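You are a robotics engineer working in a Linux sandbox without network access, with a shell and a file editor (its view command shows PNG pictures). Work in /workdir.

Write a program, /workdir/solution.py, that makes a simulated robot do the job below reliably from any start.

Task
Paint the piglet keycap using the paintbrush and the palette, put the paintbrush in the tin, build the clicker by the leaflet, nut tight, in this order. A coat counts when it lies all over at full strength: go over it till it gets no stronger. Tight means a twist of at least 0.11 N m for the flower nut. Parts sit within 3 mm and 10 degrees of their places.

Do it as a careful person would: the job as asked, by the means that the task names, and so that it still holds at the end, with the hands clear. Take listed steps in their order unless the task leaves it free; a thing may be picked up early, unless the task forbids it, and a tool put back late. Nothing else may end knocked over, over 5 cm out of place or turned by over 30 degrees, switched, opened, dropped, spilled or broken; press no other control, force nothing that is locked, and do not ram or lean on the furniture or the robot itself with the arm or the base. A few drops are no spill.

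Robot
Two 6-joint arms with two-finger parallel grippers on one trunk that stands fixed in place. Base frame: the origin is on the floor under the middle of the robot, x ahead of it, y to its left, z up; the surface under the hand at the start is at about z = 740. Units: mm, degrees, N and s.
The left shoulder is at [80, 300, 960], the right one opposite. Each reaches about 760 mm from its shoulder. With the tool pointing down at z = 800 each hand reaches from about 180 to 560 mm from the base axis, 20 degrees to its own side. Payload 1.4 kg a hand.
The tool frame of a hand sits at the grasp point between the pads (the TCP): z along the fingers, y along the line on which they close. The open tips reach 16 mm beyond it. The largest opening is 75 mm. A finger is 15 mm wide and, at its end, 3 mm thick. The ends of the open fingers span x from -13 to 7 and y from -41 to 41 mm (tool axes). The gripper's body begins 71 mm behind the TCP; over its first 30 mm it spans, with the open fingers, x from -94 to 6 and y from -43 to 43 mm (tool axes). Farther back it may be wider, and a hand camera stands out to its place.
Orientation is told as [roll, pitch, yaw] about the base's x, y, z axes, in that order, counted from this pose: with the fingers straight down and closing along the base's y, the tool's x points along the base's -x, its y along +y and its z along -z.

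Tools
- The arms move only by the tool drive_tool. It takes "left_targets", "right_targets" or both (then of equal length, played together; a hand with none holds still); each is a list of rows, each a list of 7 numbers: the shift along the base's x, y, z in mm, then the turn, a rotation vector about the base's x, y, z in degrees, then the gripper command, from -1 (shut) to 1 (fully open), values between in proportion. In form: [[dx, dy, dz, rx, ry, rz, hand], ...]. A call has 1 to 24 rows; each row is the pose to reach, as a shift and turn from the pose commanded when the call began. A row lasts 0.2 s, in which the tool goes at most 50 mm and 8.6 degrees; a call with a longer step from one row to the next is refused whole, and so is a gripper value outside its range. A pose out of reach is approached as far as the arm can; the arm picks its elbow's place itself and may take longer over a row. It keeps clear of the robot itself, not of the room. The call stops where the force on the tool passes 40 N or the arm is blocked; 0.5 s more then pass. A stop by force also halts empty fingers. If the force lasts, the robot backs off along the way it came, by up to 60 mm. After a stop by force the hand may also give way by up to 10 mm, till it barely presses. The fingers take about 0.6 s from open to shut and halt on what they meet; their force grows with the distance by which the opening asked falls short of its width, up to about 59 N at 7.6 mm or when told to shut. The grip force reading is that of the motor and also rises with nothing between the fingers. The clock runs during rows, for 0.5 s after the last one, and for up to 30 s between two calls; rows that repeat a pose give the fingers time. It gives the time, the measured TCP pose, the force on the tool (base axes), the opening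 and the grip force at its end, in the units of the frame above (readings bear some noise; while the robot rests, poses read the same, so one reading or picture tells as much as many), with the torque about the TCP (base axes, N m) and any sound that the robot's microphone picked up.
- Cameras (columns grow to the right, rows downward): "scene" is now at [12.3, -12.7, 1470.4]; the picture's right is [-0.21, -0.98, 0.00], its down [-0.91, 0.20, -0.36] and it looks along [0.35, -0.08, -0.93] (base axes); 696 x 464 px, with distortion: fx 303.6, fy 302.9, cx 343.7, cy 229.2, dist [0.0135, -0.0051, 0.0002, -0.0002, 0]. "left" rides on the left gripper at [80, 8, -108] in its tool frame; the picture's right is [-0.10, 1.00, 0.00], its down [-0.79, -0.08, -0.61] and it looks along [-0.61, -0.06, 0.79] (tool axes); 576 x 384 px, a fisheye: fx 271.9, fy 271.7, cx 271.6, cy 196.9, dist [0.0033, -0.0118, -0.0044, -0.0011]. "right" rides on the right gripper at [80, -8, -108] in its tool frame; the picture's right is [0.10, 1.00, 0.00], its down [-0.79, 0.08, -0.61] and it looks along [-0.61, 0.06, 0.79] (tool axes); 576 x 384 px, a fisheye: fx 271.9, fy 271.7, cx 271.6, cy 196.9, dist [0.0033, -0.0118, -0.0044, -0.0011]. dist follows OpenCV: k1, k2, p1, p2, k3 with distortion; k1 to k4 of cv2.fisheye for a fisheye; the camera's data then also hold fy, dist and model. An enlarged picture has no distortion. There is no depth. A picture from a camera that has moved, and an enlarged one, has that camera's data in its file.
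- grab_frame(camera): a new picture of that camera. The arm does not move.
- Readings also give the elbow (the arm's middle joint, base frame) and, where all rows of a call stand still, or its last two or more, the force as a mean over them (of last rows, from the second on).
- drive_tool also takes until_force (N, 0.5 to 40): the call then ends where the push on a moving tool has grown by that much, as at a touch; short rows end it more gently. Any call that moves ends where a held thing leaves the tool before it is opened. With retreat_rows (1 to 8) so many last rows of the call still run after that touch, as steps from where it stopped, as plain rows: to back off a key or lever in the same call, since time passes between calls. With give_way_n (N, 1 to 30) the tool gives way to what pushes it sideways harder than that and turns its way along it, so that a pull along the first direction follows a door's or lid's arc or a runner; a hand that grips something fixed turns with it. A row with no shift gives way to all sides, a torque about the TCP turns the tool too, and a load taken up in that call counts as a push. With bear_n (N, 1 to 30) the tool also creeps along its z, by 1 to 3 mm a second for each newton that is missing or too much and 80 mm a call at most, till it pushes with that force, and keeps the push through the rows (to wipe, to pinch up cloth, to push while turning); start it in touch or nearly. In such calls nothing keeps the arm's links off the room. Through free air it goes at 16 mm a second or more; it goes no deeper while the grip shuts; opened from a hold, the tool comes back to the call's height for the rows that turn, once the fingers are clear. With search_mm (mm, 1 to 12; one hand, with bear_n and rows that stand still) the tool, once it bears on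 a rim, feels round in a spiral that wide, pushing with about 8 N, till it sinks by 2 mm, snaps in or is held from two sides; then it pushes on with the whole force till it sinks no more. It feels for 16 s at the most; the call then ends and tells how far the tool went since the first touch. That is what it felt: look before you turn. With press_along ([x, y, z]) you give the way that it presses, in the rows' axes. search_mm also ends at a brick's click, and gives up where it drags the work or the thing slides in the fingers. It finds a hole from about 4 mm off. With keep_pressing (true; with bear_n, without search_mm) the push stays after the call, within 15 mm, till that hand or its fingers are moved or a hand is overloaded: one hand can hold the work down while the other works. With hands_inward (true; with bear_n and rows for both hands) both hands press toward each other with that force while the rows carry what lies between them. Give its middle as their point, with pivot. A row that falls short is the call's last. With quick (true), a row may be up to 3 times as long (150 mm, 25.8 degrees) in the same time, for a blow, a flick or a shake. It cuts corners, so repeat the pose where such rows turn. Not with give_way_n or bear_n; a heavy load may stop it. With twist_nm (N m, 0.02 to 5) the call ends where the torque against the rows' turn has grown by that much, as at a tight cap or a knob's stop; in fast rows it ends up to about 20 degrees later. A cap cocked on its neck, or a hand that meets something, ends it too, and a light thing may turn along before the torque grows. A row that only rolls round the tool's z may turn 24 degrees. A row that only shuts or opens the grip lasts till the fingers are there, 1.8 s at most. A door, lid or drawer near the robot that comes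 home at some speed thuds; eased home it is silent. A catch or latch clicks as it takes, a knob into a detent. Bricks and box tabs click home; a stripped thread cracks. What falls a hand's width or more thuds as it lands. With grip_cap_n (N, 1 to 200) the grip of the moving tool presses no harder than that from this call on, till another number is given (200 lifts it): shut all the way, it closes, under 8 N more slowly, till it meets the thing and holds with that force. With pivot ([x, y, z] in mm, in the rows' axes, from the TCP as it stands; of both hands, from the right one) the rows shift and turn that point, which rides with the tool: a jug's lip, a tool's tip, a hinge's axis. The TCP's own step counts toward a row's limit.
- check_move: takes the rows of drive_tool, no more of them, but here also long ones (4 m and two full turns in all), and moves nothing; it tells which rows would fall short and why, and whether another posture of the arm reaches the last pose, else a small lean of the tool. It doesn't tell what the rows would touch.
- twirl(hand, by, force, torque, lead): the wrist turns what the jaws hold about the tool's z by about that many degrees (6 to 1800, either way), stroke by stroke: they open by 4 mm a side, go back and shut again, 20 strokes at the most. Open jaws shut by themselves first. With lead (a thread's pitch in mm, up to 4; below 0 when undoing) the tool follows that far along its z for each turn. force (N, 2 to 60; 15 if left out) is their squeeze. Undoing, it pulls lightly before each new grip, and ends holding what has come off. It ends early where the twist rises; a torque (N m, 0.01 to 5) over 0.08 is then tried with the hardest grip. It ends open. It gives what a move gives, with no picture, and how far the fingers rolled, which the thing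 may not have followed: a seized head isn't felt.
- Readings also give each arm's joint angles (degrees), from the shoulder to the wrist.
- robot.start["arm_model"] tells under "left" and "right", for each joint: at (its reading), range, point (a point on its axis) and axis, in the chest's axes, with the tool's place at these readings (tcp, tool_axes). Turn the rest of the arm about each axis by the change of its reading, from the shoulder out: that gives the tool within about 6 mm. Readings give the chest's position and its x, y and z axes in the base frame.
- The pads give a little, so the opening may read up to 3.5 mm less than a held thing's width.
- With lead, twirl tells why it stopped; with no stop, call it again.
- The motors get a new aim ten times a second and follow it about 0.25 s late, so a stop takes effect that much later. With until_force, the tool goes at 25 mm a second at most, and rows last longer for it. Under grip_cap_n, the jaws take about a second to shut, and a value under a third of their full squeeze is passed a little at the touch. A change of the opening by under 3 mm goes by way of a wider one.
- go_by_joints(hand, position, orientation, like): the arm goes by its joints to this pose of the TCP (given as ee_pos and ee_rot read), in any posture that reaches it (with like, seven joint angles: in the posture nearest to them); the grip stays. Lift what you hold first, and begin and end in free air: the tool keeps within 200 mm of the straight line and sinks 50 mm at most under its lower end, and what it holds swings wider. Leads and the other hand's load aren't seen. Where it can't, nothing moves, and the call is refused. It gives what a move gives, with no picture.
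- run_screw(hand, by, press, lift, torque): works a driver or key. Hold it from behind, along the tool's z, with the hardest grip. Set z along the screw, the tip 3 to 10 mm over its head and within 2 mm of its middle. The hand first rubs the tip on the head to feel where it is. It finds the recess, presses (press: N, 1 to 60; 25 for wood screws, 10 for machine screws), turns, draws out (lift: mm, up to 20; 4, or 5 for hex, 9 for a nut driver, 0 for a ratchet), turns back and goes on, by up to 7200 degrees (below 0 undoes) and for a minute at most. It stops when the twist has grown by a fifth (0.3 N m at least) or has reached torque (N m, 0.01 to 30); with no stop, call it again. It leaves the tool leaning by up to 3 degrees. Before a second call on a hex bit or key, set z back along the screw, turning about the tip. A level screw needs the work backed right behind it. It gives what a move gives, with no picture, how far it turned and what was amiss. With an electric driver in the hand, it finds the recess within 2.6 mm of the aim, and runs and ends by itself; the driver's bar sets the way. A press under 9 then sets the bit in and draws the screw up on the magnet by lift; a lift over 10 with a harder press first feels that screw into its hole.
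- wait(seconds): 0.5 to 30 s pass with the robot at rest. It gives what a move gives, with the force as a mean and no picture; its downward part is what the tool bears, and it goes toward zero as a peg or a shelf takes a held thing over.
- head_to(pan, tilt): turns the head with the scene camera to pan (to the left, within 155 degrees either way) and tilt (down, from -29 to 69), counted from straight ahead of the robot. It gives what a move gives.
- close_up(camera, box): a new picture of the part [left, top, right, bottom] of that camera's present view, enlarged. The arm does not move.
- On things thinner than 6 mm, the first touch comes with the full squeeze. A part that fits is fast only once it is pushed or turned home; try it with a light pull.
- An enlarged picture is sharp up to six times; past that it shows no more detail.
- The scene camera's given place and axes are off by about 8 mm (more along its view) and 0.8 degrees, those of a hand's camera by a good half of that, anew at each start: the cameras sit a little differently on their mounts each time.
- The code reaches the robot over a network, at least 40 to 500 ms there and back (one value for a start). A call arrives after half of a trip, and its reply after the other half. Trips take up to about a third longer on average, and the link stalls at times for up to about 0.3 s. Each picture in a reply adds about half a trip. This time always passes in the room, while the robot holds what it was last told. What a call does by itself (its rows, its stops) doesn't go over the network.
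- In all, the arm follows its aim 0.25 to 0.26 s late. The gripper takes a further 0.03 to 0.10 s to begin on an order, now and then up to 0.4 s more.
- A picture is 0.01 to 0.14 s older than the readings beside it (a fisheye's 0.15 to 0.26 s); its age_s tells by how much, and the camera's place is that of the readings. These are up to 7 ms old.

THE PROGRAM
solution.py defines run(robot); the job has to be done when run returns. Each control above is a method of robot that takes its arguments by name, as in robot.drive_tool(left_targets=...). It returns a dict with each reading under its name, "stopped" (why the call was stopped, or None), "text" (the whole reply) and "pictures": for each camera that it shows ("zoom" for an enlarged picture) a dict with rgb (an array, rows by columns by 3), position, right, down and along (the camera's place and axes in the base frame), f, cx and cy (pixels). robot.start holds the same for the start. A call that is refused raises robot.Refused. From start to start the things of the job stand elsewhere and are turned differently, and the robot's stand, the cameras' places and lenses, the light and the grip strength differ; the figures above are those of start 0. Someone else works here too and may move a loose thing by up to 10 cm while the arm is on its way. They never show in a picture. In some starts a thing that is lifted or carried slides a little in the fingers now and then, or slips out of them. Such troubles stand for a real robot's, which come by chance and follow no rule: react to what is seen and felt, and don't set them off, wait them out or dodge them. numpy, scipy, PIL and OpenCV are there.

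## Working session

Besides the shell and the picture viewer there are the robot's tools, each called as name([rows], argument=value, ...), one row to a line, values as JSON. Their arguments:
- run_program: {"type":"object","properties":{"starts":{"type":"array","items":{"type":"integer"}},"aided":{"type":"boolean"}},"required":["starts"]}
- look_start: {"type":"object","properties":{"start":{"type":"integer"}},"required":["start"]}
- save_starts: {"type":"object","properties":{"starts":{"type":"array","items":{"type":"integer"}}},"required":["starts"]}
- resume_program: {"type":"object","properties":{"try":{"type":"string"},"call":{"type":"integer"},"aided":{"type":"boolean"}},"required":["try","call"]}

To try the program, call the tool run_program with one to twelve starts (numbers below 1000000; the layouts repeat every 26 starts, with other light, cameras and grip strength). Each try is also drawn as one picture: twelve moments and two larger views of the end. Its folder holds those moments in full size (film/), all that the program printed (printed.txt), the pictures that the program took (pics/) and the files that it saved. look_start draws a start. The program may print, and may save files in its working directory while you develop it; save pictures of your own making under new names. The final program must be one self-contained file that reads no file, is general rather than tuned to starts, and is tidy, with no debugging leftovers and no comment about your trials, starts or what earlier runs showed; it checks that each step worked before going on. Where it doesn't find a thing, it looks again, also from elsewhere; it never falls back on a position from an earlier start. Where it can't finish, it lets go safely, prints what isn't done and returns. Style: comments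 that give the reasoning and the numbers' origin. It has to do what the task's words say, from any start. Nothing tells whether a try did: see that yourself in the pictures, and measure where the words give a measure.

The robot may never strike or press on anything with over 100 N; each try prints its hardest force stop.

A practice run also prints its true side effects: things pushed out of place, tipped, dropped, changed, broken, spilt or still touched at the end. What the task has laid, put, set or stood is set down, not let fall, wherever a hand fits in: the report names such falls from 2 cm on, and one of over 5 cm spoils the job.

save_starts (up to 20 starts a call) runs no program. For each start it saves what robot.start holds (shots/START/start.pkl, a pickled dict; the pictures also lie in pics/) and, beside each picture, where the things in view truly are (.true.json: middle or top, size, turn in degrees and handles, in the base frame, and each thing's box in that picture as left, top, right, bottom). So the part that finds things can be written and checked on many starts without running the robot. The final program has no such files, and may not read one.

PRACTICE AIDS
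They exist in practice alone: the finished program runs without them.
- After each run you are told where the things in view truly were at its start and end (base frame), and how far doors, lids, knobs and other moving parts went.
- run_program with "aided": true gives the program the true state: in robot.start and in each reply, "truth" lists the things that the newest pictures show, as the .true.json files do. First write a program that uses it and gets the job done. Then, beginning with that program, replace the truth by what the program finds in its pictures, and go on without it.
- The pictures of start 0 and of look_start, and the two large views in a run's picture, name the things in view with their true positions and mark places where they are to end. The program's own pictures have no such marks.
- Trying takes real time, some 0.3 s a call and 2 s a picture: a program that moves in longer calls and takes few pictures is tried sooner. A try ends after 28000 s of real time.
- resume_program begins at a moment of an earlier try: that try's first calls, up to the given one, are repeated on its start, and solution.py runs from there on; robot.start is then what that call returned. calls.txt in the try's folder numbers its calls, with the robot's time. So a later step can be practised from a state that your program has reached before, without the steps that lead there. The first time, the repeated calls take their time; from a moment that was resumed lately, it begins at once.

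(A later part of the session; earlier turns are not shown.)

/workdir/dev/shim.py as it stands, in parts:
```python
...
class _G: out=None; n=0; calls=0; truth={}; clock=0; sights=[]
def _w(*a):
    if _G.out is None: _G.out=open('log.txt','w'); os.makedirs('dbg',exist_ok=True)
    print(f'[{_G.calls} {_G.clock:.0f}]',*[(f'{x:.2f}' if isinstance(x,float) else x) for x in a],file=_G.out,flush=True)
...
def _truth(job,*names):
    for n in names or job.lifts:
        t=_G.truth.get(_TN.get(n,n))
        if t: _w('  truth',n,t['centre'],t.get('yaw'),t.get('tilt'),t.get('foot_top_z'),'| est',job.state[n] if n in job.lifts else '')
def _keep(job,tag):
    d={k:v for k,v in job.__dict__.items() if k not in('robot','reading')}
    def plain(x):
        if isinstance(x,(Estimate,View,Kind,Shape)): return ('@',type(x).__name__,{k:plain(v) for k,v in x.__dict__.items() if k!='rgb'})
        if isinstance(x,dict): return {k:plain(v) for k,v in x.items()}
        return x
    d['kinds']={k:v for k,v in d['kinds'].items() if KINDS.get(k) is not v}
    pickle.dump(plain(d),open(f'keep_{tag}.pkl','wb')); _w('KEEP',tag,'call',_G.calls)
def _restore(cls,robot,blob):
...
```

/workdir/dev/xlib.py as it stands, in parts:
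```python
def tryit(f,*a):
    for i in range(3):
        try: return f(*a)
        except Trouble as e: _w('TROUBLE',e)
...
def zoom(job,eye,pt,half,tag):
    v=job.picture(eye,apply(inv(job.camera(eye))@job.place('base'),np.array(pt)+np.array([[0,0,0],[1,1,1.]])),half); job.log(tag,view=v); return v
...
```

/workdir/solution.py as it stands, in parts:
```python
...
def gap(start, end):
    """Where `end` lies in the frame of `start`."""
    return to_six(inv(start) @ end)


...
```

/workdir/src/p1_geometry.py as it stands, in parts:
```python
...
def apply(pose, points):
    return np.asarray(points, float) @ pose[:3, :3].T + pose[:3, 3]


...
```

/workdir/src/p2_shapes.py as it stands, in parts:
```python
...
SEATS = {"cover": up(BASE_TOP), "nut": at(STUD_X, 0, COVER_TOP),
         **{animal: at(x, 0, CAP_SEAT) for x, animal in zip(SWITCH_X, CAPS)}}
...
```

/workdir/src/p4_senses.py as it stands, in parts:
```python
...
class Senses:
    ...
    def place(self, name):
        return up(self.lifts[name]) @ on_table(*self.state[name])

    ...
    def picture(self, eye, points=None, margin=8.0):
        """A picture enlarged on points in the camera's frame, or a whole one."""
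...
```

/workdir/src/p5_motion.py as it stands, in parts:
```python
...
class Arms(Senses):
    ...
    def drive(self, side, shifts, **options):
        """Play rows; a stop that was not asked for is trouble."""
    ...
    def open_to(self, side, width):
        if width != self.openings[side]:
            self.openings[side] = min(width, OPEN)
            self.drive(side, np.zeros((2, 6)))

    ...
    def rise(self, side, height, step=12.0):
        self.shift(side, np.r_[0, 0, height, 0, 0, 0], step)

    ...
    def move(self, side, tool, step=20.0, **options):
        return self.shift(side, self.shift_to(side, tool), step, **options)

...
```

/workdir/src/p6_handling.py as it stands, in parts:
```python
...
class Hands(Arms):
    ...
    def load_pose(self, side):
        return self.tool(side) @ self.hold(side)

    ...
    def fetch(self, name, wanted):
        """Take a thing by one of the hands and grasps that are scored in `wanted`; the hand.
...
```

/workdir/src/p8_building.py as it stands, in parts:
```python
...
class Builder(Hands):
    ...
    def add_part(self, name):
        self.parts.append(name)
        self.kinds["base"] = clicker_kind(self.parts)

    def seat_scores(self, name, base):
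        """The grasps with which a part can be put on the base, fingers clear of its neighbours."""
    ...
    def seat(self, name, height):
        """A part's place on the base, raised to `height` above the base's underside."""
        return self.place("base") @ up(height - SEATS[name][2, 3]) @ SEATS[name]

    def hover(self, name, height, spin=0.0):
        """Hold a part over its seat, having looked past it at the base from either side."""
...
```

```bash
cd /workdir && cat dev/xlib.py dev/x20b.py dev/shim.py dev/build.py dev/fake.py dev/w2.py
```

```text
def tryit(f,*a):
    for i in range(3):
        try: return f(*a)
        except Trouble as e: _w('TROUBLE',e)
def brush_at(tip,az,inc): return at(*tip)@rz(az)@ry(inc)@at(-BRUSH_TIP,0,-BRUSH_RADIUS)
def snap(job,eye,pt,half,tag):
    v=job.picture(eye,apply(inv(job.camera(eye)),np.array(pt)+np.array([[0,0,0],[1,1,1.]])),half); job.log(tag,view=v); return v
def capplan(job,eye,tag,name='piglet'):
    g=inv(job.camera(eye))@job.place(name); v=job.picture(eye,apply(g,KINDS[name].corners()),10)
    f=Fit(v,BLANK_CAP,g,(4,4,2,1,1,8),4); im,_=v.plan(f.pose@up(13.5),(18,18),.1); job.log(tag,f.share,gap(g,f.pose),image=np.rot90(im)); job.log(tag+'v',view=v)
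def brush_at(tip,az,inc,roll=0): return at(*tip)@rz(az)@ry(inc)@rx(roll)@at(-BRUSH_TIP,0,-BRUSH_RADIUS)
def tip(job,S='right'): return apply(job.load_pose(S),(BRUSH_TIP,0,BRUSH_RADIUS))
EASEL=at(315,45,908)@turn((-16.5,-10.5,47))
def dip(job,z=2):
    S='right'; room=job.room(S,None,('palette',))
    pool=apply(job.place('palette'),(POOL_X,0,0))
    az=max((room.ease(*[job.carrying(S,brush_at(pool+(0,0,h),az,50)) for h in(5,40)]),az) for az in range(0,360,10))[1]
    job.travel(S,job.carrying(S,brush_at(pool+(0,0,35),az,50))); job.look_at(S,'palette'); pool=apply(job.place('palette'),(POOL_X,0,0))
    job.settle(S,job.carrying(S,brush_at(pool+(0,0,20),az,50)),1.5)
    job.move(S,job.carrying(S,brush_at(pool+(0,0,z),az,50)),4); _w('tip',tip(job))
    job.drive(S,[np.r_[5*np.sin(a),5*np.cos(a)-5,0,0,0,0] for a in np.linspace(0,4*np.pi,13)])
    job.shift(S,np.r_[0,0,45,0,0,0]); job.log('dipped',view=job.picture(S,apply(job.loads[S][1],[(70,0,4),(100,0,4)])))
def easel(job):
    """cap frame (turned as the grasp) as the right camera sees it"""
    g=inv(job.camera('right'))@job.load_pose('left'); v=job.picture('right',apply(g,KINDS['piglet'].corners()),14)
    sc=job.screens('right')+[apply(inv(job.camera('right'))@job.tool('left'),s) for s in finger_solids(29)]
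    f=max((Fit(v,KINDS['piglet'].shape,g@at(x,y,0),(6,6,6,2,2,2),4,sc) for x in(-4,0,4) for y in(-4,0,4)),key=lambda f:f.count)
    job.log('easel',f.share,f.count,gap(g,f.pose),fit=f)
    return job.camera('right')@f.pose@rz(job.spin)
def face(job,tag):
    g=job.loads['left'][1]; v=job.picture('left',apply(g,KINDS['piglet'].corners()),6); job.log(tag,view=v)
def tint(job,tag):
    g=job.loads['left'][1]; v=job.picture('left',apply(g,KINDS['piglet'].corners()),6)
    im,P=v.plan(g@rz(job.spin)@up(13.5),(16,16),.1); L=np.log((im[...,0]+1)/(im[...,1]+1))
    job.log(tag,np.array([[np.median(L[(abs(P[...,0]-x)<2)&(abs(P[...,1]-y)<2)]) for y in(-10,-5,0,5,10)] for x in(-10,0,10)]).ravel(),view=v)
def brush_poses(job,E0,incs,pts=((-9,0,16),),ignore=(),S='right'):
    room=job.room(S,None,ignore,None,table=True)
    p=apply(job.hold(S),[(x,0,4.4) for x in range(-100,50,15)]); room.hand=np.vstack([HAND_BALLS,finger_balls(8),np.c_[p,np.full(len(p),4)]])
    q0=job.joints(S); c=[]
    for inc in incs:
        for az in range(-180,180,15):
            for roll in range(0,360,15):
                T=[job.carrying(S,E0@brush_at(x,az,inc,roll)) for x in pts]; e=room.ease(*T)
                if e>0: c.append((inc,round(e),az,roll,round(norm(inverse(S,T[0])-q0))))
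        if c: break
    c.sort(key=lambda a:a[4]/10-min(a[1],15)); _w(c[:8]); return c[0][2],c[0][0],c[0][3]
WALL=at(-14.5,0,6.75)@ry(-90)
EASEL=at(324,65,880)@turn((-20,35,77))
def wall(job,tag):
    g=job.loads['left'][1]; v=job.picture('left',apply(g,KINDS['piglet'].corners()),6)
    im,P=v.plan(g@rz(job.spin)@WALL,(9,17),.1); L=np.log((im[...,0]+1)/(im[...,1]+1))
    job.log(tag,view=v)
    for x in(-5,-2.5,0,2.5): _w('     ',np.array([np.median(L[(abs(P[...,0]-x)<1)&(abs(P[...,1]-y)<1)]) for y in range(-12,13,3)]))
def cells(job,tag,base=[]):
    g=job.loads['left'][1]; v=job.picture('left',apply(g,KINDS['piglet'].corners()),6)
    im,P=v.plan(g@rz(job.spin)@WALL@up(1.2),(9,17),.1); L=np.log((im[...,0]+1)/(im[...,1]+1))
    c=np.array([[np.mean(L[(abs(P[...,0]-x)<1)&(abs(P[...,1]-y)<1)]) for y in(-10.3,-3.5,3.3,9.6)] for x in(-3.3,3.8)])
    if not base: base.append(c)
    job.log(tag,*np.round(1000*(c-base[0])).astype(int),view=v); return c-base[0]
def built(job,*parts):
    job.kinds['base']=Kind(base_shape(parts),(215,48,48),[(211,44,0,['yellow','wood','green'])],range(0,180,4),EITHER_WAY)
def zoom(job,eye,pt,half,tag):
    v=job.picture(eye,apply(inv(job.camera(eye))@job.place('base'),np.array(pt)+np.array([[0,0,0],[1,1,1.]])),half); job.log(tag,view=v); return v
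def nutfit(job,S,guess):
    g=inv(job.camera(S))@guess; k=KINDS['nut']
    v=job.picture(S,apply(g,k.corners()),12)
    f=max((Fit(v,k.shape,g@o,(4,4,3,1,1,20),4,job.screens(S,False)) for o in k.others),key=lambda f:f.share)
    P=job.camera(S)@f.pose; job.log('nutfit',f.share,gap(guess,P),to_six(P),fit=f); return P
def roll(job,S,angle,sink=0,step=15,**k):
    n=int(abs(angle)/step)+1; s=np.minimum(np.arange(1,n+3)/n,1)
    ax=job.read(S)[:3,2]
    return job.drive(S,[np.r_[0,0,0,ax*angle*x] for x in s],**k)
def ntool(N,yaw,dz=0): return at(*N[:3,3])@up(dz)@grasp_pose(0,9,yaw,0,3.0)
def spin(job,S,N,y0,y1,dz,step=8,**k):
    n=int(abs(y1-y0)/step)+1; start=job.read(S); rows=[]
    for y in [*np.linspace(y0,y1,n+1)[1:],y1]:
        rows.append(shift_between(start,forward(S,inverse(S,ntool(N,y,dz))-job.joint_error(S))))
    return job.drive(S,rows,**k)
def experiment(robot):
    job=_restore(Builder,robot,BLOB); S='left'; job.parts=[]; job.add_part('cover'); job.add_part('nut'); job.loads.pop(S,None)
    job.table_top=np.vstack([apply(job.place(n),job.kinds[n].corners())[:,:2] for n in job.lifts])
    job.note_place('base',on_table(406.5,29,175.5),0,(2,2,1))
    def tr(): 
        T=_G.truth; _w('STATE nut-base',(T['flower nut']['yaw']-T['clicker base']['yaw'])%360,'base',T['clicker base']['yaw'],T['clicker base']['centre'],T['clicker base']['tilt'],T['flower nut']['foot_top_z'],'z',job.tool(S)[2,3],'tilt',tilt_of(job.tool(S)@DOWN))
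    N=at(321.5,35,767); G=grasp_pose(*NUT_GRIP); hi=35
    def T(y): return N@rz(y)@G
    def stroke(y0,y1,step,**k):
        st=job.trace(S,[T(y) for y in [*np.linspace(y0,y1,int(abs(y1-y0)/step)+2),y1]],**k); job.picture(S,apply(inv(job.camera(S)),[N[:3,3]]),40); tr(); return st
    def regrip():
        N[:3,3]=nutfit(job,S,N)[:3,3]; job.move(S,T(hi),4); job.open_to(S,0)
    def back():
        job.open_to(S,42); y=yaw_of(job.tool(S)@DOWN); job.move(S,T(y),4); stroke(y,hi,8)
    for k in range(4):
        regrip(); st=stroke(hi,hi-160,8,bear_n=10,twist_nm=0.12); back()
        if st: break
    done=False
    for k in range(3):
        regrip()
        for i in range(5):
            if stroke(hi-32*i,hi-32*i-32,4,bear_n=25,twist_nm=0.3) or job.reading['left_ft_torque'][2]>0.33: done=True; break
        back()
        if done: break
    job.rise(S,45); job.confirm(S,'base'); _keep(job,'tight')
    n='hen'; job.fetch(n,job.seat_scores(n,job.place('base')))
    tool=job.hover(n,44)
    def rel(): job.picture(S,apply(job.loads[S][1],[(0,0,0)]),30); _w('REL',gap(job.seat(n,0),job.load_pose(S))); _truth(job,'base',n); _w(_G.truth['first switch stem']['now'])
    rel(); _keep(job,'hover'); zoom(job,S,(-78,0,38),35,'over')
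    job.move(S,tool(0,-10),1.5); rel()
    for f in (5,10,15,20,30): job.drive(S,np.zeros((6,6)),bear_n=f); rel()
    zoom(job,S,(-78,0,38),35,'pressed')
    job.loads.pop(S); job.open_to(S,47); job.rise(S,30); zoom(job,S,(-78,0,38),35,'after'); _truth(job,'base',n)

# ---- dev shim ----
import os, pickle, time, traceback, base64
np.set_printoptions(precision=2, suppress=True, linewidth=220)
_TN={'base':'clicker base','cover':'clicker cover','nut':'flower nut','brush':'paintbrush','tin':'tin','palette':'palette',**{a:a+' keycap' for a in CAPS}}
class _G: out=None; n=0; calls=0; truth={}; clock=0; sights=[]
def _w(*a):
    if _G.out is None: _G.out=open('log.txt','w'); os.makedirs('dbg',exist_ok=True)
    print(f'[{_G.calls} {_G.clock:.0f}]',*[(f'{x:.2f}' if isinstance(x,float) else x) for x in a],file=_G.out,flush=True)
def _draw(fit):
    v=fit.view; im=np.ascontiguousarray(np.clip(v.rgb,0,255).astype(np.uint8)[:,:,::-1])
    if hasattr(fit,'debug'):
        P,E,m=fit.debug
        for u,r in zip(v.project(apply(fit.pose,P)),m):
            cv2.circle(im,(int(u[0]*16),int(u[1]*16)),16,(0,255,0) if abs(r)<1.2 else (255,0,255),-1,cv2.LINE_AA,4)
    return im
def _log(self,*a,fit=None,sight=None,view=None,image=None):
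    tag=''
    if fit is not None or view is not None or image is not None:
        _w.__call__ if _G.out else _w('start')
        _G.n+=1; tag=f'#{_G.n}'
        im=_draw(fit) if fit is not None else np.clip(view.rgb if view is not None else image,0,255).astype(np.uint8)[:,:,::-1]
        cv2.imwrite(f'dbg/{_G.n:03d}_'+'_'.join(str(x).replace(' ','') for x in a[:3] if isinstance(x,(str,int)))[:30]+'.jpg',im,[1,93])
        v=fit.view if fit is not None else view
        if v is not None: _G.sights.append(dict(n=_G.n,a=a[:3],view={k:x for k,x in v.__dict__.items() if k!='rgb'},rgb=np.clip(v.rgb,0,255).astype(np.uint8),pose=None if fit is None else fit.pose,cov=None if fit is None else fit.covariance,
            cams={e:self.camera(e) for e in ('left','right','scene')},loads=dict(self.loads),widths={s:self.width(s) for s in SIDE},mounts={s:self.mount(s) for s in SIDE},places={n:self.place(n) for n in self.lifts},truth=dict(_G.truth)))
    _w(*a,tag)
Senses.log=_log
class _Robot:
    def __init__(s,robot): s._r=robot; s.start=robot.start; s.Refused=robot.Refused; s._note(robot.start)
    def _note(s,r):
        for t in r.get('truth',[]) or []:
            if 'centre' in t: _G.truth[t['name']]=t
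        if 'clock' in r: _G.clock=r['clock']
    def __getattr__(s,name):
        def f(**k):
            r=getattr(s._r,name)(**k); _G.calls+=1; s._note(r)
            if name not in('grab_frame','close_up'):
                hs=[h for h in SIDE if h+'_targets' in k or k.get('hand')==h]
                opts={a:b for a,b in k.items() if not a.endswith('_targets')}
                for h in hs:
                    rows=k.get(h+'_targets',[[0]])
                    _w('   >',name[:5],h[0],len(rows),np.round(rows[-1],1).tolist(),opts or '','=>',r[h+'_ee_pos'],r[h+'_ee_rot'],'F',r[h+'_force'],'T',r[h+'_ft_torque'],'w',r[h+'_grip_width'],r[h+'_finger_force'],r['stopped'] or '')
                extra=[l for l in r['text'].split('\n') if l and not l.startswith(('clock','left_','right_','chest','head pan'))]
                if extra and (opts or name!='drive_tool' or r['stopped'] or 'sound' in r['text'] or 'hear' in r['text']): _w('   text:',' | '.join(extra)[:600])
            return r
        return f
def _truth(job,*names):
    for n in names or job.lifts:
        t=_G.truth.get(_TN.get(n,n))
        if t: _w('  truth',n,t['centre'],t.get('yaw'),t.get('tilt'),t.get('foot_top_z'),'| est',job.state[n] if n in job.lifts else '')
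def _keep(job,tag):
    d={k:v for k,v in job.__dict__.items() if k not in('robot','reading')}
    def plain(x):
        if isinstance(x,(Estimate,View,Kind,Shape)): return ('@',type(x).__name__,{k:plain(v) for k,v in x.__dict__.items() if k!='rgb'})
        if isinstance(x,dict): return {k:plain(v) for k,v in x.items()}
        return x
    d['kinds']={k:v for k,v in d['kinds'].items() if KINDS.get(k) is not v}
    pickle.dump(plain(d),open(f'keep_{tag}.pkl','wb')); _w('KEEP',tag,'call',_G.calls)
def _restore(cls,robot,blob):
    def rich(x):
        if isinstance(x,tuple) and len(x)==3 and isinstance(x[0],str) and x[0]=='@':
            o=object.__new__(globals()[x[1]]); o.__dict__.update({k:rich(v) for k,v in x[2].items()}); return o
        if isinstance(x,dict): return {k:rich(v) for k,v in x.items()}
        return x
    job=object.__new__(cls); job.__dict__.update(rich(pickle.loads(base64.b64decode(blob)))); job.kinds={**KINDS,**job.kinds}
    job.robot=robot; job.reading=robot.start
    if 'left_ee_pos' not in job.reading: job.call('wait',seconds=0.5)
    return job
_real_run=globals().get('run')
def run(robot):
    r=_Robot(robot); t=time.time()
    try:
        (globals().get('experiment') or _real_run)(r)
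    except Exception:
        _w(traceback.format_exc()); print(traceback.format_exc()[-600:])
    finally:
        _w('END real',time.time()-t)
        if KEEP_SIGHTS: pickle.dump(_G.sights,open('sights.pkl','wb'))
KEEP_SIGHTS=True
"""python3 dev/build.py [experiment.py [keep.pkl]] | final | dev"""
import sys,glob,re,base64
src=''.join(open(f).read() for f in sorted(glob.glob('/workdir/src/p*.py')))
try: src=src.replace('HEADER\n',open('/workdir/src/header.txt').read())
except FileNotFoundError: pass
a=sys.argv[1:]
if a and a[0]=='final':
    src=''.join(l for l in src.splitlines(True) if not l.rstrip().endswith('#D'))
else:
    src+=open('/workdir/dev/shim.py').read()
    if a and a[0]=='dev': src+='KEEP_SIGHTS=False\n'
    elif a and a[0]!='full': src+=open(a[0]).read()
    if len(a)>1: src+='\nBLOB=%r\n'%base64.b64encode(open(a[1],'rb').read()).decode()
compile(src,'solution.py','exec')
open('/workdir/solution.py','w').write(src); print(len(src.splitlines()),'lines')
from v import *
import json
from plan import layout
class FR:
    def __init__(s,n): s.start=pickle.load(open(f'/workdir/shots/{n}/start.pkl','rb'))
def fake(n,cls=None,empty=False):
    job=(cls or Builder)(FR(n)); job.log=lambda *a,**k:None; T=layout(n)
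    for k in TN:
        if TN[k] in T: job.note_place(k,tpose(T,k),17.6 if k=='brush' else 0)
    job.note_place('leaflet',on_table(*json.load(open('/workdir/dev/leaflets.json'))[str(n)],0))
    job.fixtures['rest']=job.place('brush')@at(-5,0,-5),np.array([55,20,13.])
    job.table_top=np.vstack([apply(job.place(k),job.kinds[k].corners())[:,:2] for k in job.lifts])
    if empty: job.lifts={}; del job.fixtures['rest']
    return job
from fake import *
for n in range(int(sys.argv[1]),26,2):
    job=fake(n); t=time.time(); B=job.place('base'); s0=job.site_score(B)
    here=job.grasp_scores('base',B); best=(-20,None,None); cnt=0; first=None
    for spot in job.free_spots('base',(360,70),[a for a in range(-180,180,15)],15):
        cnt+=1
        if cnt>900 or best[0]>=9: break
        sc=job.site_score(spot,best[0])
        if sc>best[0]: best=(sc,to_six(spot)[[0,1,5]],round(max(-99,best_shared(here,job.grasp_scores('base',spot,here))[0])))
    print(n,to_six(B)[[0,1,5]],'stay',round(max(s0,-99)),'pick',round(max(here.values(),default=-99)),'best',round(best[0]),best[1:],cnt,round(time.time()-t),flush=True)
```

```bash
cd /workdir && cat dev/x12b.py dev/x19b.py dev/x18b.py; ls runs | tail -5; ls start0/pics
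```

```text
def experiment(robot):
    job=_restore(Hands,robot,BLOB); S='right'
    def Wl(): return job.load_pose('left')@rz(job.spin)@WALL
    W=Wl()
    def rel(): _w('TIP',apply(inv(Wl()),tip(job)),job.reading['right_force'],job.reading['left_force'])
    def pose(x,y,z): return job.carrying(S,Wl()@rz(83)@brush_at(apply(rz(-83),(x,y,z)),0,90))
    def to(x,y,z,step=4): return job.move(S,pose(x,y,z),step)
    def path(pts,**k):
        job.drive(S,[np.r_[W[:3,:3]@np.array(p,float),0,0,0] for p in pts],**k); rel()
    cells(job,'F')
    def ready(x,y):
        for i in range(2): to(x,y,24,10); to(x,y,12)
        rel()
    ready(2,-9); path([(0,0,-z) for z in(4,8,12,15,18,18,18)]); cells(job,'T'); job.call('wait',seconds=6); to(0,0,30,10); cells(job,'F')
    for d in (0,0,-2,-2,-4,-4,-4,-4):
        ready(2,0); z=d-12
        path([(0,-10,-5),(0,-10,z),(0,-10,z),(0,-3,z),(0,4,z),(0,11,z),(0,18,z),(0,20,z),(0,20,0),(0,10,0),(0,10,-5),(0,10,z),(0,10,z),(0,3,z),(0,-4,z),(0,-11,z),(0,-18,z),(0,-20,z),(0,-20,0),(0,-5,15),(0,0,15)]); cells(job,'F')
def experiment(robot):
    job=_restore(Hands,robot,BLOB); S='left'; R='right'
    def st():
        T=_G.truth; job.picture('left',apply(inv(job.camera(S)),[job.tool(S)[:3,3]]),40)
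        tz=[job.call('wait',seconds=0.5)['left_ft_torque'][2] for i in range(3)]
        _w('STATE nut-base',(T['flower nut']['yaw']-T['clicker base']['yaw'])%360,'base',T['clicker base']['yaw'],T['clicker base']['centre'],T['clicker base']['tilt'],T['flower nut']['foot_top_z'],'Tz',np.mean(tz),'z',job.tool(S)[2,3],'yaw',yaw_of(job.tool(S)@DOWN))
    job.note_place('base',on_table(406.5,29,175.5),0,(1,1,1)); B=job.place('base')
    job.open_to(R,0); room=job.room(R,None,('base',))
    c=[(room.ease(B@grasp_pose(-96,26,y,l,26),up(30)@B@grasp_pose(-96,26,y,l,26)),y,l) for y in range(0,360,15) for l in(-30,-15,0,15,30)]; c.sort(reverse=True); _w(c[:4])
    G=grasp_pose(-96,26,c[0][1],c[0][2],26)
    job.travel(R,up(30)@B@G,('base',)); job.move(R,up(8)@B@G); job.move(R,up(-12)@B@G,3)
    job.log('scene',view=job.picture('scene',apply(inv(job.camera('scene'))@B,KINDS['base'].corners()),60))
    N=at(321.5,35,767); hi=35
    for k in range(3):
        N=nutfit(job,S,at(*N[:3,3])); N[2,3]=767
        for i in range(2): job.move(S,ntool(N,hi,4),4)
        job.open_to(S,0); st()
        for i in range(6):
            y=hi-25*i; spin(job,S,N,y,y-25,3,5); st()
        job.open_to(S,40); spin(job,S,N,hi-150,hi,4)
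def experiment(robot):
    job=_restore(Hands,robot,BLOB); S='left'
    def st():
        T=_G.truth; job.picture('left',apply(inv(job.camera(S)),[job.tool(S)[:3,3]]),40)
        tz=[job.call('wait',seconds=0.5)['left_ft_torque'][2] for i in range(3)]
        _w('STATE nut-base',(T['flower nut']['yaw']-T['clicker base']['yaw'])%360,'base',T['clicker base']['yaw'],T['clicker base']['centre'],T['clicker base']['tilt'],T['flower nut']['foot_top_z'],'Tz',np.mean(tz))
    job.open_to(S,0); st()
    job.drive(S,np.zeros((8,6)),bear_n=12); st()
    for t in (0.1,0.15,0.25,0.4,0.6,1.0):
        job.drive(S,[np.r_[0,0,0,0,0,-1.5*k] for k in range(1,21)],twist_nm=t,bear_n=12); st()
032_start25
033_start25
034_start25
035_start25
036_start25
000_left.json
000_left.png
000_right.json
000_right.png
000_scene.json
000_scene.png
```

View /workdir/start0/pics/000_scene.png

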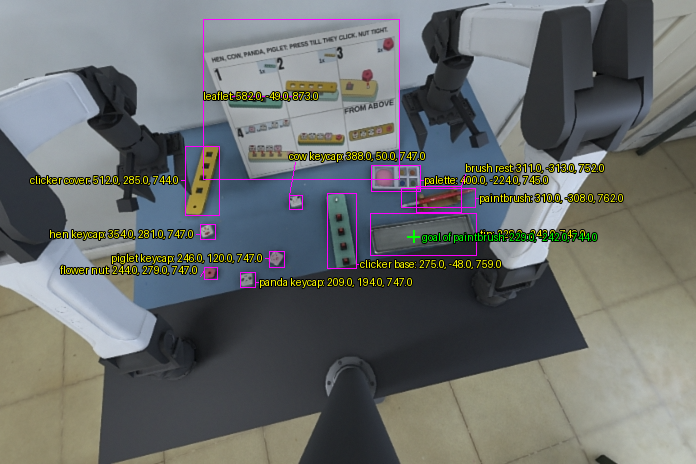

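```bash
cd /workdir && cat > dev/x21b.py <<'EOF'
def experiment(robot):
    job=_restore(Builder,robot,BLOB); S='left'
    def cap(n,k):
        tryit(lambda: job.fetch(n,job.seat_scores(n,job.place('base'))))
        tool=job.hover(n,44); x=SEATS[n][0,3]
        def rel(): job.picture(S,apply(job.loads[S][1],[(0,0,0)]),30); _w('REL',gap(job.seat(n,0),job.load_pose(S))); _truth(job,'base',n); _w({a:b.get('now') for a,b in _G.truth.items() if 'stem' in a})
        rel(); _keep(job,'hover'+n); zoom(job,S,(x,0,38),35,'over')
        job.move(S,tool(0,-10),1.5); rel()
        for f in k: job.drive(S,np.zeros((6,6)),bear_n=f); rel()
        zoom(job,S,(x,0,38),35,'pressed')
        job.loads.pop(S); job.open_to(S,47); job.rise(S,30); zoom(job,S,(x,0,38),35,'after'); _truth(job,'base',n); job.add_part(n)
    cap('hen',(5,10,15,20,30))
    cap('cow',(25,))
EOF
cat dev/xlib.py dev/x21b.py > dev/x21.py; python3 dev/build.py dev/x21.py runs/036_start25/keep_tight.pkl
```

```text
1713 lines
```

resume_program(try="036_start25", call=246, aided=true)

```text
start 25: the program ran to its end; ended at 525 s after 98 calls; force stops 0; side effects: ck cow is still touched; picture: runs/037_start25/film.png
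truly, at the start (base frame, mm): paintbrush middle [385.0, -336.0, 762.0], turned 28.0 degrees; piglet keycap middle [383.0, 106.0, 747.0], turned -23.0 degrees; palette middle [410.0, -93.0, 745.0], turned -26.0 degrees; tin top [267.0, -255.0, 744.0], turned -94.0 degrees; clicker base middle [306.0, 28.0, 759.0], turned -169.0 degrees; clicker cover middle [473.0, 226.0, 744.0], turned -80.0 degrees; flower nut middle [343.0, 368.0, 747.0], turned -42.0 degrees; hen keycap middle [350.0, 240.0, 747.0], turned 10.0 degrees; cow keycap middle [361.0, 183.0, 747.0], turned -88.0 degrees; panda keycap middle [299.0, 140.0, 747.0], turned 128.0 degrees; brush rest middle [387.0, -340.0, 752.0], turned -62.0 degrees; tin middle [267.0, -255.0, 749.0], turned -94.0 degrees; first switch stem middle [383.0, 42.0, 774.0], slid to -0.0 (shut 0.0, open 3.0); second switch stem middle [345.0, 35.0, 774.0], slid to -0.0 (shut 0.0, open 3.0); third switch stem middle [308.0, 28.0, 774.0], slid to -0.0 (shut 0.0, open 3.0); fourth switch stem middle [271.0, 21.0, 774.0], slid to -0.0 (shut 0.0, open 3.0)
truly, at the end (base frame, mm): paintbrush middle [385.0, -336.0, 762.0], turned 28.0 degrees; piglet keycap middle [383.0, 106.0, 747.0], turned -23.0 degrees; palette middle [410.0, -93.0, 745.0], turned -26.0 degrees; tin top [267.0, -255.0, 744.0], turned -94.0 degrees; clicker base middle [405.0, 45.0, 759.0], turned 179.0 degrees; clicker cover middle [405.0, 45.0, 762.0], turned 179.0 degrees; flower nut middle [320.0, 47.0, 774.0], turned -178.0 degrees; hen keycap middle [483.0, 43.0, 781.0], turned 179.0 degrees; cow keycap middle [447.0, 21.0, 808.0], turned 172.0 degrees; panda keycap middle [299.0, 140.0, 747.0], turned 128.0 degrees; second switch stem middle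 [445.0, 44.0, 774.0], slid to -0.0 (shut 0.0, open 3.0); third switch stem middle [407.0, 45.0, 774.0], slid to -0.0 (shut 0.0, open 3.0); fourth switch stem middle [369.0, 46.0, 774.0], slid to -0.0 (shut 0.0, open 3.0); leaflet middle [635.0, -25.0, 873.0], turned -90.0 degrees; brush rest middle [387.0, -340.0, 752.0], turned -62.0 degrees; tin middle [267.0, -255.0, 749.0], turned -94.0 degrees
truly, parts that move: first switch stem slides from 0 (shut) to 3 (open) mm: -0 at the start, -0 to 1 on the way, 0.1 at the end; second switch stem slides from 0 (shut) to 3 (open) mm: -0 at the start, -0 to -0 on the way, -0 at the end; third switch stem slides from 0 (shut) to 3 (open) mm: -0 at the start, -0 to -0 on the way, -0 at the end; fourth switch stem slides from 0 (shut) to 3 (open) mm: -0 at the start, -0 to -0 on the way, -0 at the end
Traceback (most recent call last):
  File "solution.py", line 1614, in run
    (globals().get('experiment') or _real_run)(r)
    ~~~~~~~~~~~~~~~~~~~~~~~~~~~~~~~~~~~~~~~~~~^^^
  File "solution.py", line 1711, in experiment
    cap('cow',(25,))
    ~~~^^^^^^^^^^^^^
  File "solution.py", line 1703, in cap
    tool=job.hover(n,44); x=SEATS[n][0,3]
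  File "solution.py", line 1534, in hover
    self.confirm(BUILDER, "base")
    ~~~~~~~~~~~~^^^^^^^^^^^^^^^^^
  File "solution.py", line 1277, in confirm
    raise Trouble(f"the {name} has been moved")
<run_path>.Trouble: the base has been moved
```

```bash
cd /workdir && cut -c1-260 runs/037*/log.txt | tail -110
```

```text
[42 446]    > drive l 7 [0.7, -3.6, -2.0, -0.7, -0.2, -0.3, -1.0]  => [480.0, 12.5, 809.5] [-0.9, -15.0, -5.3] F [2.6, -1.5, 1.3] T [0.03, 0.02, 0.01] w 28.20 55.90 
[43 448]    > drive l 7 [-2.6, 2.4, -5.5, 0.4, 0.2, 0.0, -1.0]  => [475.5, 15.7, 800.1] [-0.6, -14.5, -5.4] F [-2.7, 2.2, -1.8] T [-0.02, -0.07, 0.0] w 28.20 56.00 
[44 450]    > drive l 7 [1.9, -0.8, 3.9, 0.1, -0.2, 0.1, -1.0]  => [477.9, 13.9, 806.2] [-0.7, -15.0, -5.4] F [0.3, -0.1, -1.0] T [-0.01, 0.04, -0.03] w 28.20 56.10 
[45 452]    > drive l 7 [-0.3, 0.7, -1.5, 0.1, 0.2, 0.1, -1.0]  => [478.5, 13.7, 806.3] [-0.6, -14.9, -5.4] F [0.3, -0.8, 0.4] T [-0.01, 0.01, -0.04] w 28.20 56.00 
[46 454]    > drive l 7 [-1.1, 1.2, -2.3, 0.1, 0.2, 0.1, -1.0]  => [476.4, 15.3, 800.7] [-0.5, -14.6, -5.4] F [0.3, -0.3, -0.1] T [-0.01, 0.05, -0.01] w 28.20 56.20 
[47 454] REL [ 1.14 -0.26 40.67 -0.   -0.13 -0.05]
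[47 454]   truth base [403.0, 27.0, 759.0] 172.00 0 [740.0, 778.0] | est [402.76  24.75 171.97]
[47 454]   truth hen [479.0, 16.0, 788.0] 172.00 0 [780.0, 795.0] | est 
[47 454] {'first switch stem': 0.1, 'second switch stem': -0.0, 'third switch stem': -0.0, 'fourth switch stem': -0.0}
[47 454] KEEP hoverhen call 47
[48 454] over #16
[49 457]    > drive l 7 [1.1, -0.4, -6.7, -0.0, -0.1, 0.0, -1.0]  => [477.0, 15.1, 798.3] [-0.5, -14.7, -5.4] F [1.2, -0.8, 2.0] T [0.0, 0.09, 0.01] w 28.20 55.90 
[50 457] REL [ 0.5  -0.15 38.29 -0.   -0.03 -0.05]
[50 457]   truth base [403.0, 27.0, 759.0] 172.00 0 [740.0, 778.0] | est [402.76  24.75 171.97]
[50 457]   truth hen [479.0, 16.0, 785.0] 172.00 0 [778.0, 793.0] | est 
[50 457] {'first switch stem': 0.1, 'second switch stem': -0.0, 'third switch stem': -0.0, 'fourth switch stem': -0.0}
[51 459]    > drive l 6 [0.0, 0.0, 0.0, 0.0, 0.0, 0.0, -1.0] {'bear_n': 5} => [478.7, 15.6, 790.2] [-0.2, -14.6, -5.4] F [-3.7, 3.2, 3.0] T [-0.05, -0.23, 0.0] w 28.20 56.20 
[51 459]    text: left joints allow a turn about the tool's z of: [150.0, -90.0] | heard: snap
[52 459] REL [-1.06 -0.98 30.2  -0.29 -0.14  0.03]
[52 459]   truth base [404.0, 27.0, 759.0] 172.00 0 [740.0, 778.0] | est [402.76  24.75 171.97]
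[52 459]   truth hen [481.0, 16.0, 778.0] 172.00 0 [771.0, 786.0] | est 
[52 459] {'first switch stem': 0.1, 'second switch stem': -0.0, 'third switch stem': -0.0, 'fourth switch stem': -0.0}
[53 461]    > drive l 6 [0.0, 0.0, 0.0, 0.0, 0.0, 0.0, -1.0] {'bear_n': 10} => [479.8, 16.1, 789.9] [0.1, -14.3, -5.7] F [-5.3, 3.1, 7.7] T [-0.06, -0.23, 0.02] w 28.20 55.80 
[53 461]    text: left joints allow a turn about the tool's z of: [150.0, -90.0]
[54 461] REL [-2.01 -1.7  29.88 -0.57 -0.45 -0.19]
[54 461]   truth base [404.0, 27.0, 760.0] 172.00 1 [740.0, 780.0] | est [402.76  24.75 171.97]
[54 461]   truth hen [481.0, 16.0, 779.0] 172.00 1 [771.0, 786.0] | est 
[54 461] {'first switch stem': 0.1, 'second switch stem': -0.0, 'third switch stem': -0.0, 'fourth switch stem': -0.0}
[55 463]    > drive l 6 [0.0, 0.0, 0.0, 0.0, 0.0, 0.0, -1.0] {'bear_n': 15} => [480.7, 15.6, 789.2] [0.3, -13.8, -6.1] F [-6.5, 3.5, 12.9] T [-0.1, -0.27, -0.01] w 28.20 56.40 
[55 463]    text: left joints allow a turn about the tool's z of: [150.0, -90.0]
[56 463] REL [-2.85 -1.35 29.15 -0.76 -0.96 -0.55]
[56 463]   truth base [405.0, 27.0, 761.0] 172.00 1 [740.0, 781.0] | est [402.76  24.75 171.97]
[56 463]   truth hen [482.0, 16.0, 779.0] 172.00 1 [771.0, 786.0] | est 
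[56 463] {'first switch stem': 0.1, 'second switch stem': -0.0, 'third switch stem': -0.0, 'fourth switch stem': -0.0}
[57 465]    > drive l 6 [0.0, 0.0, 0.0, 0.0, 0.0, 0.0, -1.0] {'bear_n': 20} => [481.5, 15.8, 788.6] [0.4, -13.4, -6.4] F [-9.6, 6.1, 17.7] T [-0.14, -0.28, 0.01] w 28.20 55.60 
[57 465]    text: left joints allow a turn about the tool's z of: [150.0, -90.0]
[58 465] REL [-3.52 -1.67 28.52 -0.85 -1.36 -0.82]
[58 465]   truth base [405.0, 28.0, 761.0] 171.00 1 [740.0, 783.0] | est [402.76  24.75 171.97]
[58 465]   truth hen [483.0, 16.0, 779.0] 171.00 1 [771.0, 787.0] | est 
[58 465] {'first switch stem': 0.1, 'second switch stem': -0.0, 'third switch stem': -0.0, 'fourth switch stem': -0.0}
[59 467]    > drive l 6 [0.0, 0.0, 0.0, 0.0, 0.0, 0.0, -1.0] {'bear_n': 30} => [482.5, 15.8, 787.6] [0.5, -12.0, -6.9] F [-11.1, 5.4, 24.6] T [-0.29, -0.35, -0.02] w 28.20 56.20 
[59 467]    text: left joints allow a turn about the tool's z of: [150.0, -90.0]
[60 467] REL [-4.13 -1.79 27.42 -0.92 -2.76 -1.32]
[60 467]   truth base [406.0, 29.0, 762.0] 170.00 1 [740.0, 783.0] | est [402.76  24.75 171.97]
[60 467]   truth hen [483.0, 16.0, 779.0] 171.00 2 [771.0, 787.0] | est 
[60 467] {'first switch stem': 0.1, 'second switch stem': -0.0, 'third switch stem': -0.0, 'fourth switch stem': -0.0}
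[61 467] pressed #17
[62 469]    > drive l 2 [0.0, 0.0, 0.0, 0.0, 0.0, 0.0, 0.3]  => [488.7, 8.9, 780.6] [-0.2, -13.6, -6.4] F [-6.9, 2.9, 21.8] T [0.59, 0.13, 0.13] w 47.20 0.50 
[63 470]    > drive l 5 [0.0, 0.0, 30.0, 0.0, 0.0, 0.0, 0.3]  => [488.7, 9.1, 782.1] [-0.2, -13.6, -6.4] F [-4.3, -0.2, 12.9] T [0.37, 0.07, 0.06] w 47.40 0.10 
[64 470] after #18
[64 470]   truth base [406.0, 29.0, 759.0] 170.00 0 [740.0, 778.0] | est [402.76  24.75 171.97]
[64 470]   truth hen [483.0, 16.0, 781.0] 170.00 0 [774.0, 789.0] | est 
[64 470] relay cow 7.05 24.27 [360. 180. 740.   0.   0.  60.] ('left', (0, 7, 0, 0, 2.0)) 
[64 470] route left 0 50 0.98 
[65 475]    > drive l 18 [-130.6, 173.1, 26.9, 10.4, 10.5, -79.2, 0.3]  => [368.1, 185.5, 773.0] [-0.1, -1.1, -84.6] F [-0.3, -0.1, 1.1] T [0.05, 0.02, 0.02] w 47.40 0.10 
[66 477]    > drive l 6 [-10.0, -3.3, 36.0, 1.0, 0.5, -1.4, 0.3]  => [356.6, 183.5, 804.0] [-1.0, -0.2, -86.1] F [0.9, -0.4, -0.5] T [0.03, -0.01, 0.0] w 47.40 0.00 
[67 477] see left cow share 0.69 seen 1.00 chi 1 [ 0.15  0.97  0.44  0.08 -0.29  0.34] [0.14 0.11 0.29 0.32 0.28 0.15] #19
[68 479]    > drive l 5 [1.7, 0.2, -25.6, 0.6, -0.4, -0.1, 0.3]  => [360.0, 183.1, 782.9] [-0.2, 0.2, -86.2] F [-0.9, -1.0, 1.1] T [-0.04, 0.02, 0.04] w 47.40 0.10 
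[69 479] see left cow share 0.66 seen 1.00 chi 0 [ 0.03 -0.01  0.13 -0.04 -0.09  0.05] [0.13 0.11 0.28 0.28 0.24 0.14] #20
[70 481]    > drive l 7 [-1.7, 0.6, -4.6, 0.1, 0.3, -0.1, 0.3]  => [357.9, 183.1, 777.9] [-0.7, 0.4, -86.3] F [0.5, -0.1, 0.3] T [0.03, 0.06, -0.05] w 47.40 0.10 
[71 484]    > drive l 8 [0.4, 0.6, -20.7, -0.0, -0.2, 0.0, 0.3]  => [358.5, 183.1, 757.8] [-0.6, 0.4, -86.2] F [-0.1, 0.6, -0.1] T [-0.03, 0.06, -0.02] w 47.40 0.00 
[71 484] at grasp left cow (0, 7, 0, 0, 2.0) [-0.64  0.21 -0.58  0.08  0.05 -0.06] 
[72 485]    > drive l 2 [0.0, 0.0, 0.0, 0.0, 0.0, 0.0, -1.0]  => [358.6, 182.8, 757.4] [-0.4, 0.4, -86.3] F [1.8, -0.3, 2.4] T [-0.03, 0.06, 0.01] w 28.60 55.50 
[73 487]    > drive l 7 [0.0, 0.0, 35.0, 0.0, 0.0, 0.0, -1.0]  => [354.8, 184.8, 787.6] [-1.0, 0.7, -86.4] F [0.5, 0.2, -0.9] T [-0.01, -0.02, 0.0] w 28.60 56.10 
[74 487] in hand left cow 0.75 112 [-0.17  0.    0.54 -0.16  0.28  0.09] [0.09 0.07 0.12 0.3  0.19 0.17] [ -1.7    0.   -17.25  -0.16   0.28   0.09] #21
[74 487] route left 0 0 0.00 
[75 492]    > drive l 22 [7.4, -1.6, -15.8, 2.1, -1.6, 148.8, -1.0]  => [364.1, 182.5, 775.4] [1.5, -0.2, 62.1] F [-5.4, 0.5, 1.2] T [0.02, -0.04, -0.03] w 28.60 56.10 
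[76 493]    > drive l 1 [0.0, 0.0, 0.0, 0.0, 0.0, 0.0, -1.0]  => [364.3, 182.4, 775.5] [1.4, -0.3, 62.1] F [0.1, 0.5, -0.1] T [0.0, -0.03, -0.01] w 28.60 55.50 
[77 493] in hand left cow 0.72 108 [ 0.12 -0.02 -0.19  0.02 -0.28  0.11] [0.09 0.07 0.13 0.3  0.2  0.18] [ -1.59  -0.02 -17.44  -0.13  -0.01   0.19] #22
[78 495]    > drive l 7 [-2.1, 0.8, -3.5, -0.7, -0.4, 0.2, -1.0]  => [363.3, 183.1, 773.0] [0.6, -0.1, 62.5] F [-0.5, -0.3, 2.7] T [0.06, 0.03, -0.04] w 28.60 55.80 
[79 497]    > drive l 7 [-1.1, 0.1, -17.1, -0.1, 0.2, -0.2, -1.0]  => [361.7, 183.4, 756.9] [0.9, 0.3, 62.4] F [-0.1, 0.6, 2.3] T [0.06, -0.08, 0.05] w 28.60 55.80 
[80 498]    > drive l 2 [0.0, 0.0, 0.0, 0.0, 0.0, 0.0, 0.3]  => [361.6, 183.3, 756.9] [0.9, 0.2, 62.4] F [0.4, 0.4, 0.5] T [0.03, 0.04, -0.01] w 47.70 0.00 
[81 500]    > drive l 5 [0.0, 0.0, 35.0, 0.0, 0.0, 0.0, 0.3]  => [358.8, 184.2, 786.9] [1.2, 0.5, 62.5] F [0.0, 0.6, -0.9] T [0.02, -0.01, 0.01] w 47.70 0.10 
[82 500] see left cow share 0.79 seen 1.00 chi 1 [ 0.38 -0.71  0.64  0.09 -0.3   0.15] [0.13 0.12 0.29 0.37 0.3  0.18] #23
[82 500] route left 0 0 2.93 
[83 506]    > drive l 22 [-12.5, 18.1, 18.9, -14.3, -12.7, -151.3, 0.3]  => [349.3, 203.5, 807.1] [-7.4, -10.8, -88.7] F [5.3, -2.1, -1.2] T [0.05, 0.07, 0.09] w 47.70 0.00 
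[84 507]    > drive l 5 [13.1, -16.3, 2.7, -5.4, -4.5, -26.8, 0.3]  => [362.8, 186.7, 809.4] [-1.7, -14.9, -116.8] F [1.7, -0.3, -0.5] T [0.02, -0.04, 0.06] w 47.70 0.00 
[85 508]    > drive l 3 [-3.4, -0.7, -0.9, -0.5, -0.4, -0.3, 0.3]  => [358.4, 186.4, 809.0] [-1.3, -15.1, -117.1] F [1.2, 0.2, -0.5] T [0.01, 0.01, 0.03] w 47.70 0.10 
[86 508] see left cow share 0.69 seen 1.00 chi 3 [ 1.97 -0.75  0.34  0.24 -0.12  0.21] [0.17 0.11 0.29 0.29 0.24 0.16] #24
[87 510]    > drive l 5 [0.0, -1.4, -29.3, -0.2, -0.1, -0.3, 0.3]  => [361.0, 183.9, 783.3] [-0.4, -15.2, -117.7] F [-0.6, 0.6, 0.8] T [-0.02, 0.03, -0.03] w 47.70 0.10 
[88 510] see left cow share 0.70 seen 1.00 chi 3 [ 0.61 -0.22  0.21  0.39 -0.18 -0.06] [0.17 0.11 0.28 0.27 0.23 0.16] #25
[89 513]    > drive l 7 [-3.1, 0.8, -3.7, 0.2, 0.5, 0.1, 0.3]  => [357.7, 184.6, 779.0] [-1.1, -15.4, -117.9] F [0.4, 0.4, 0.7] T [0.01, 0.03, 0.03] w 47.70 0.10 
[90 515]    > drive l 8 [0.2, 0.1, -20.5, 0.1, -0.1, 0.5, 0.3]  => [356.8, 184.1, 758.4] [-1.0, -15.4, -117.8] F [0.4, 1.5, 0.4] T [0.02, 0.03, -0.01] w 47.70 0.10 
[90 515] at grasp left cow (0, 7, 180, -15, 2.0) [-1.04 -0.67  0.42  0.1  -0.12  0.34] 
[91 516]    > drive l 2 [0.0, 0.0, 0.0, 0.0, 0.0, 0.0, -1.0]  => [357.1, 184.4, 757.4] [-0.9, -15.4, -117.6] F [0.6, -0.3, -0.6] T [-0.01, 0.04, -0.02] w 28.30 56.20 
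[92 518]    > drive l 7 [0.0, 0.0, 35.0, 0.0, 0.0, 0.0, -1.0]  => [353.8, 185.6, 789.1] [-1.5, -15.5, -117.4] F [0.4, 0.3, -1.2] T [0.0, 0.01, -0.03] w 28.30 55.90 
[93 518] in hand left cow 0.76 112 [ 0.63 -0.07  0.06  0.17  0.12 -0.74] [0.15 0.06 0.12 0.26 0.19 0.24] [ -3.42   0.07 -17.43  23.22   0.41 177.78] #26
[93 518] route left 0 50 1.00 
[94 524]    > drive l 22 [88.1, -164.9, 25.8, 1.8, -0.5, 112.9, -1.0]  => [445.7, 19.9, 819.6] [-0.3, -14.4, -4.9] F [1.2, -0.7, 2.0] T [-0.02, 0.1, 0.03] w 28.30 56.00 
[95 524]    > drive l 1 [0.0, 0.0, 0.0, 0.0, 0.0, 0.0, -1.0]  => [445.5, 19.6, 819.8] [-0.3, -14.4, -4.9] F [0.8, 0.5, 0.8] T [-0.02, 0.02, 0.01] w 28.30 56.10 
[96 524] not there left base 0.10 18 [2.22 1.82 1.72 0.28 0.36 0.48] #27
[98 524] candidate left base base [418.76  40.84] 0.67 134 #28
[98 524] see left base share 0.67 seen 0.36 chi 122004 [ -3.06 -15.94  -2.23  -0.2   -1.21 173.9 ] [0.36 0.23 0.46 0.46 0.43 0.15] #29
[98 524] Traceback (most recent call last):
  File "solution.py", line 1614, in run
    (globals().get('experiment') or _real_run)(r)
    ~~~~~~~~~~~~~~~~~~~~~~~~~~~~~~~~~~~~~~~~~~^^^
  File "solution.py", line 1711, in experiment
    cap('cow',(25,))
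    ~~~^^^^^^^^^^^^^
  File "solution.py", line 1703, in cap
    tool=job.hover(n,44); x=SEATS[n][0,3]
  File "solution.py", line 1534, in hover
    self.confirm(BUILDER, "base")
    ~~~~~~~~~~~~^^^^^^^^^^^^^^^^^
  File "solution.py", line 1277, in confirm
    raise Trouble(f"the {name} has been moved")
<run_path>.Trouble: the base has been moved

[98 524] END real 111.56
```

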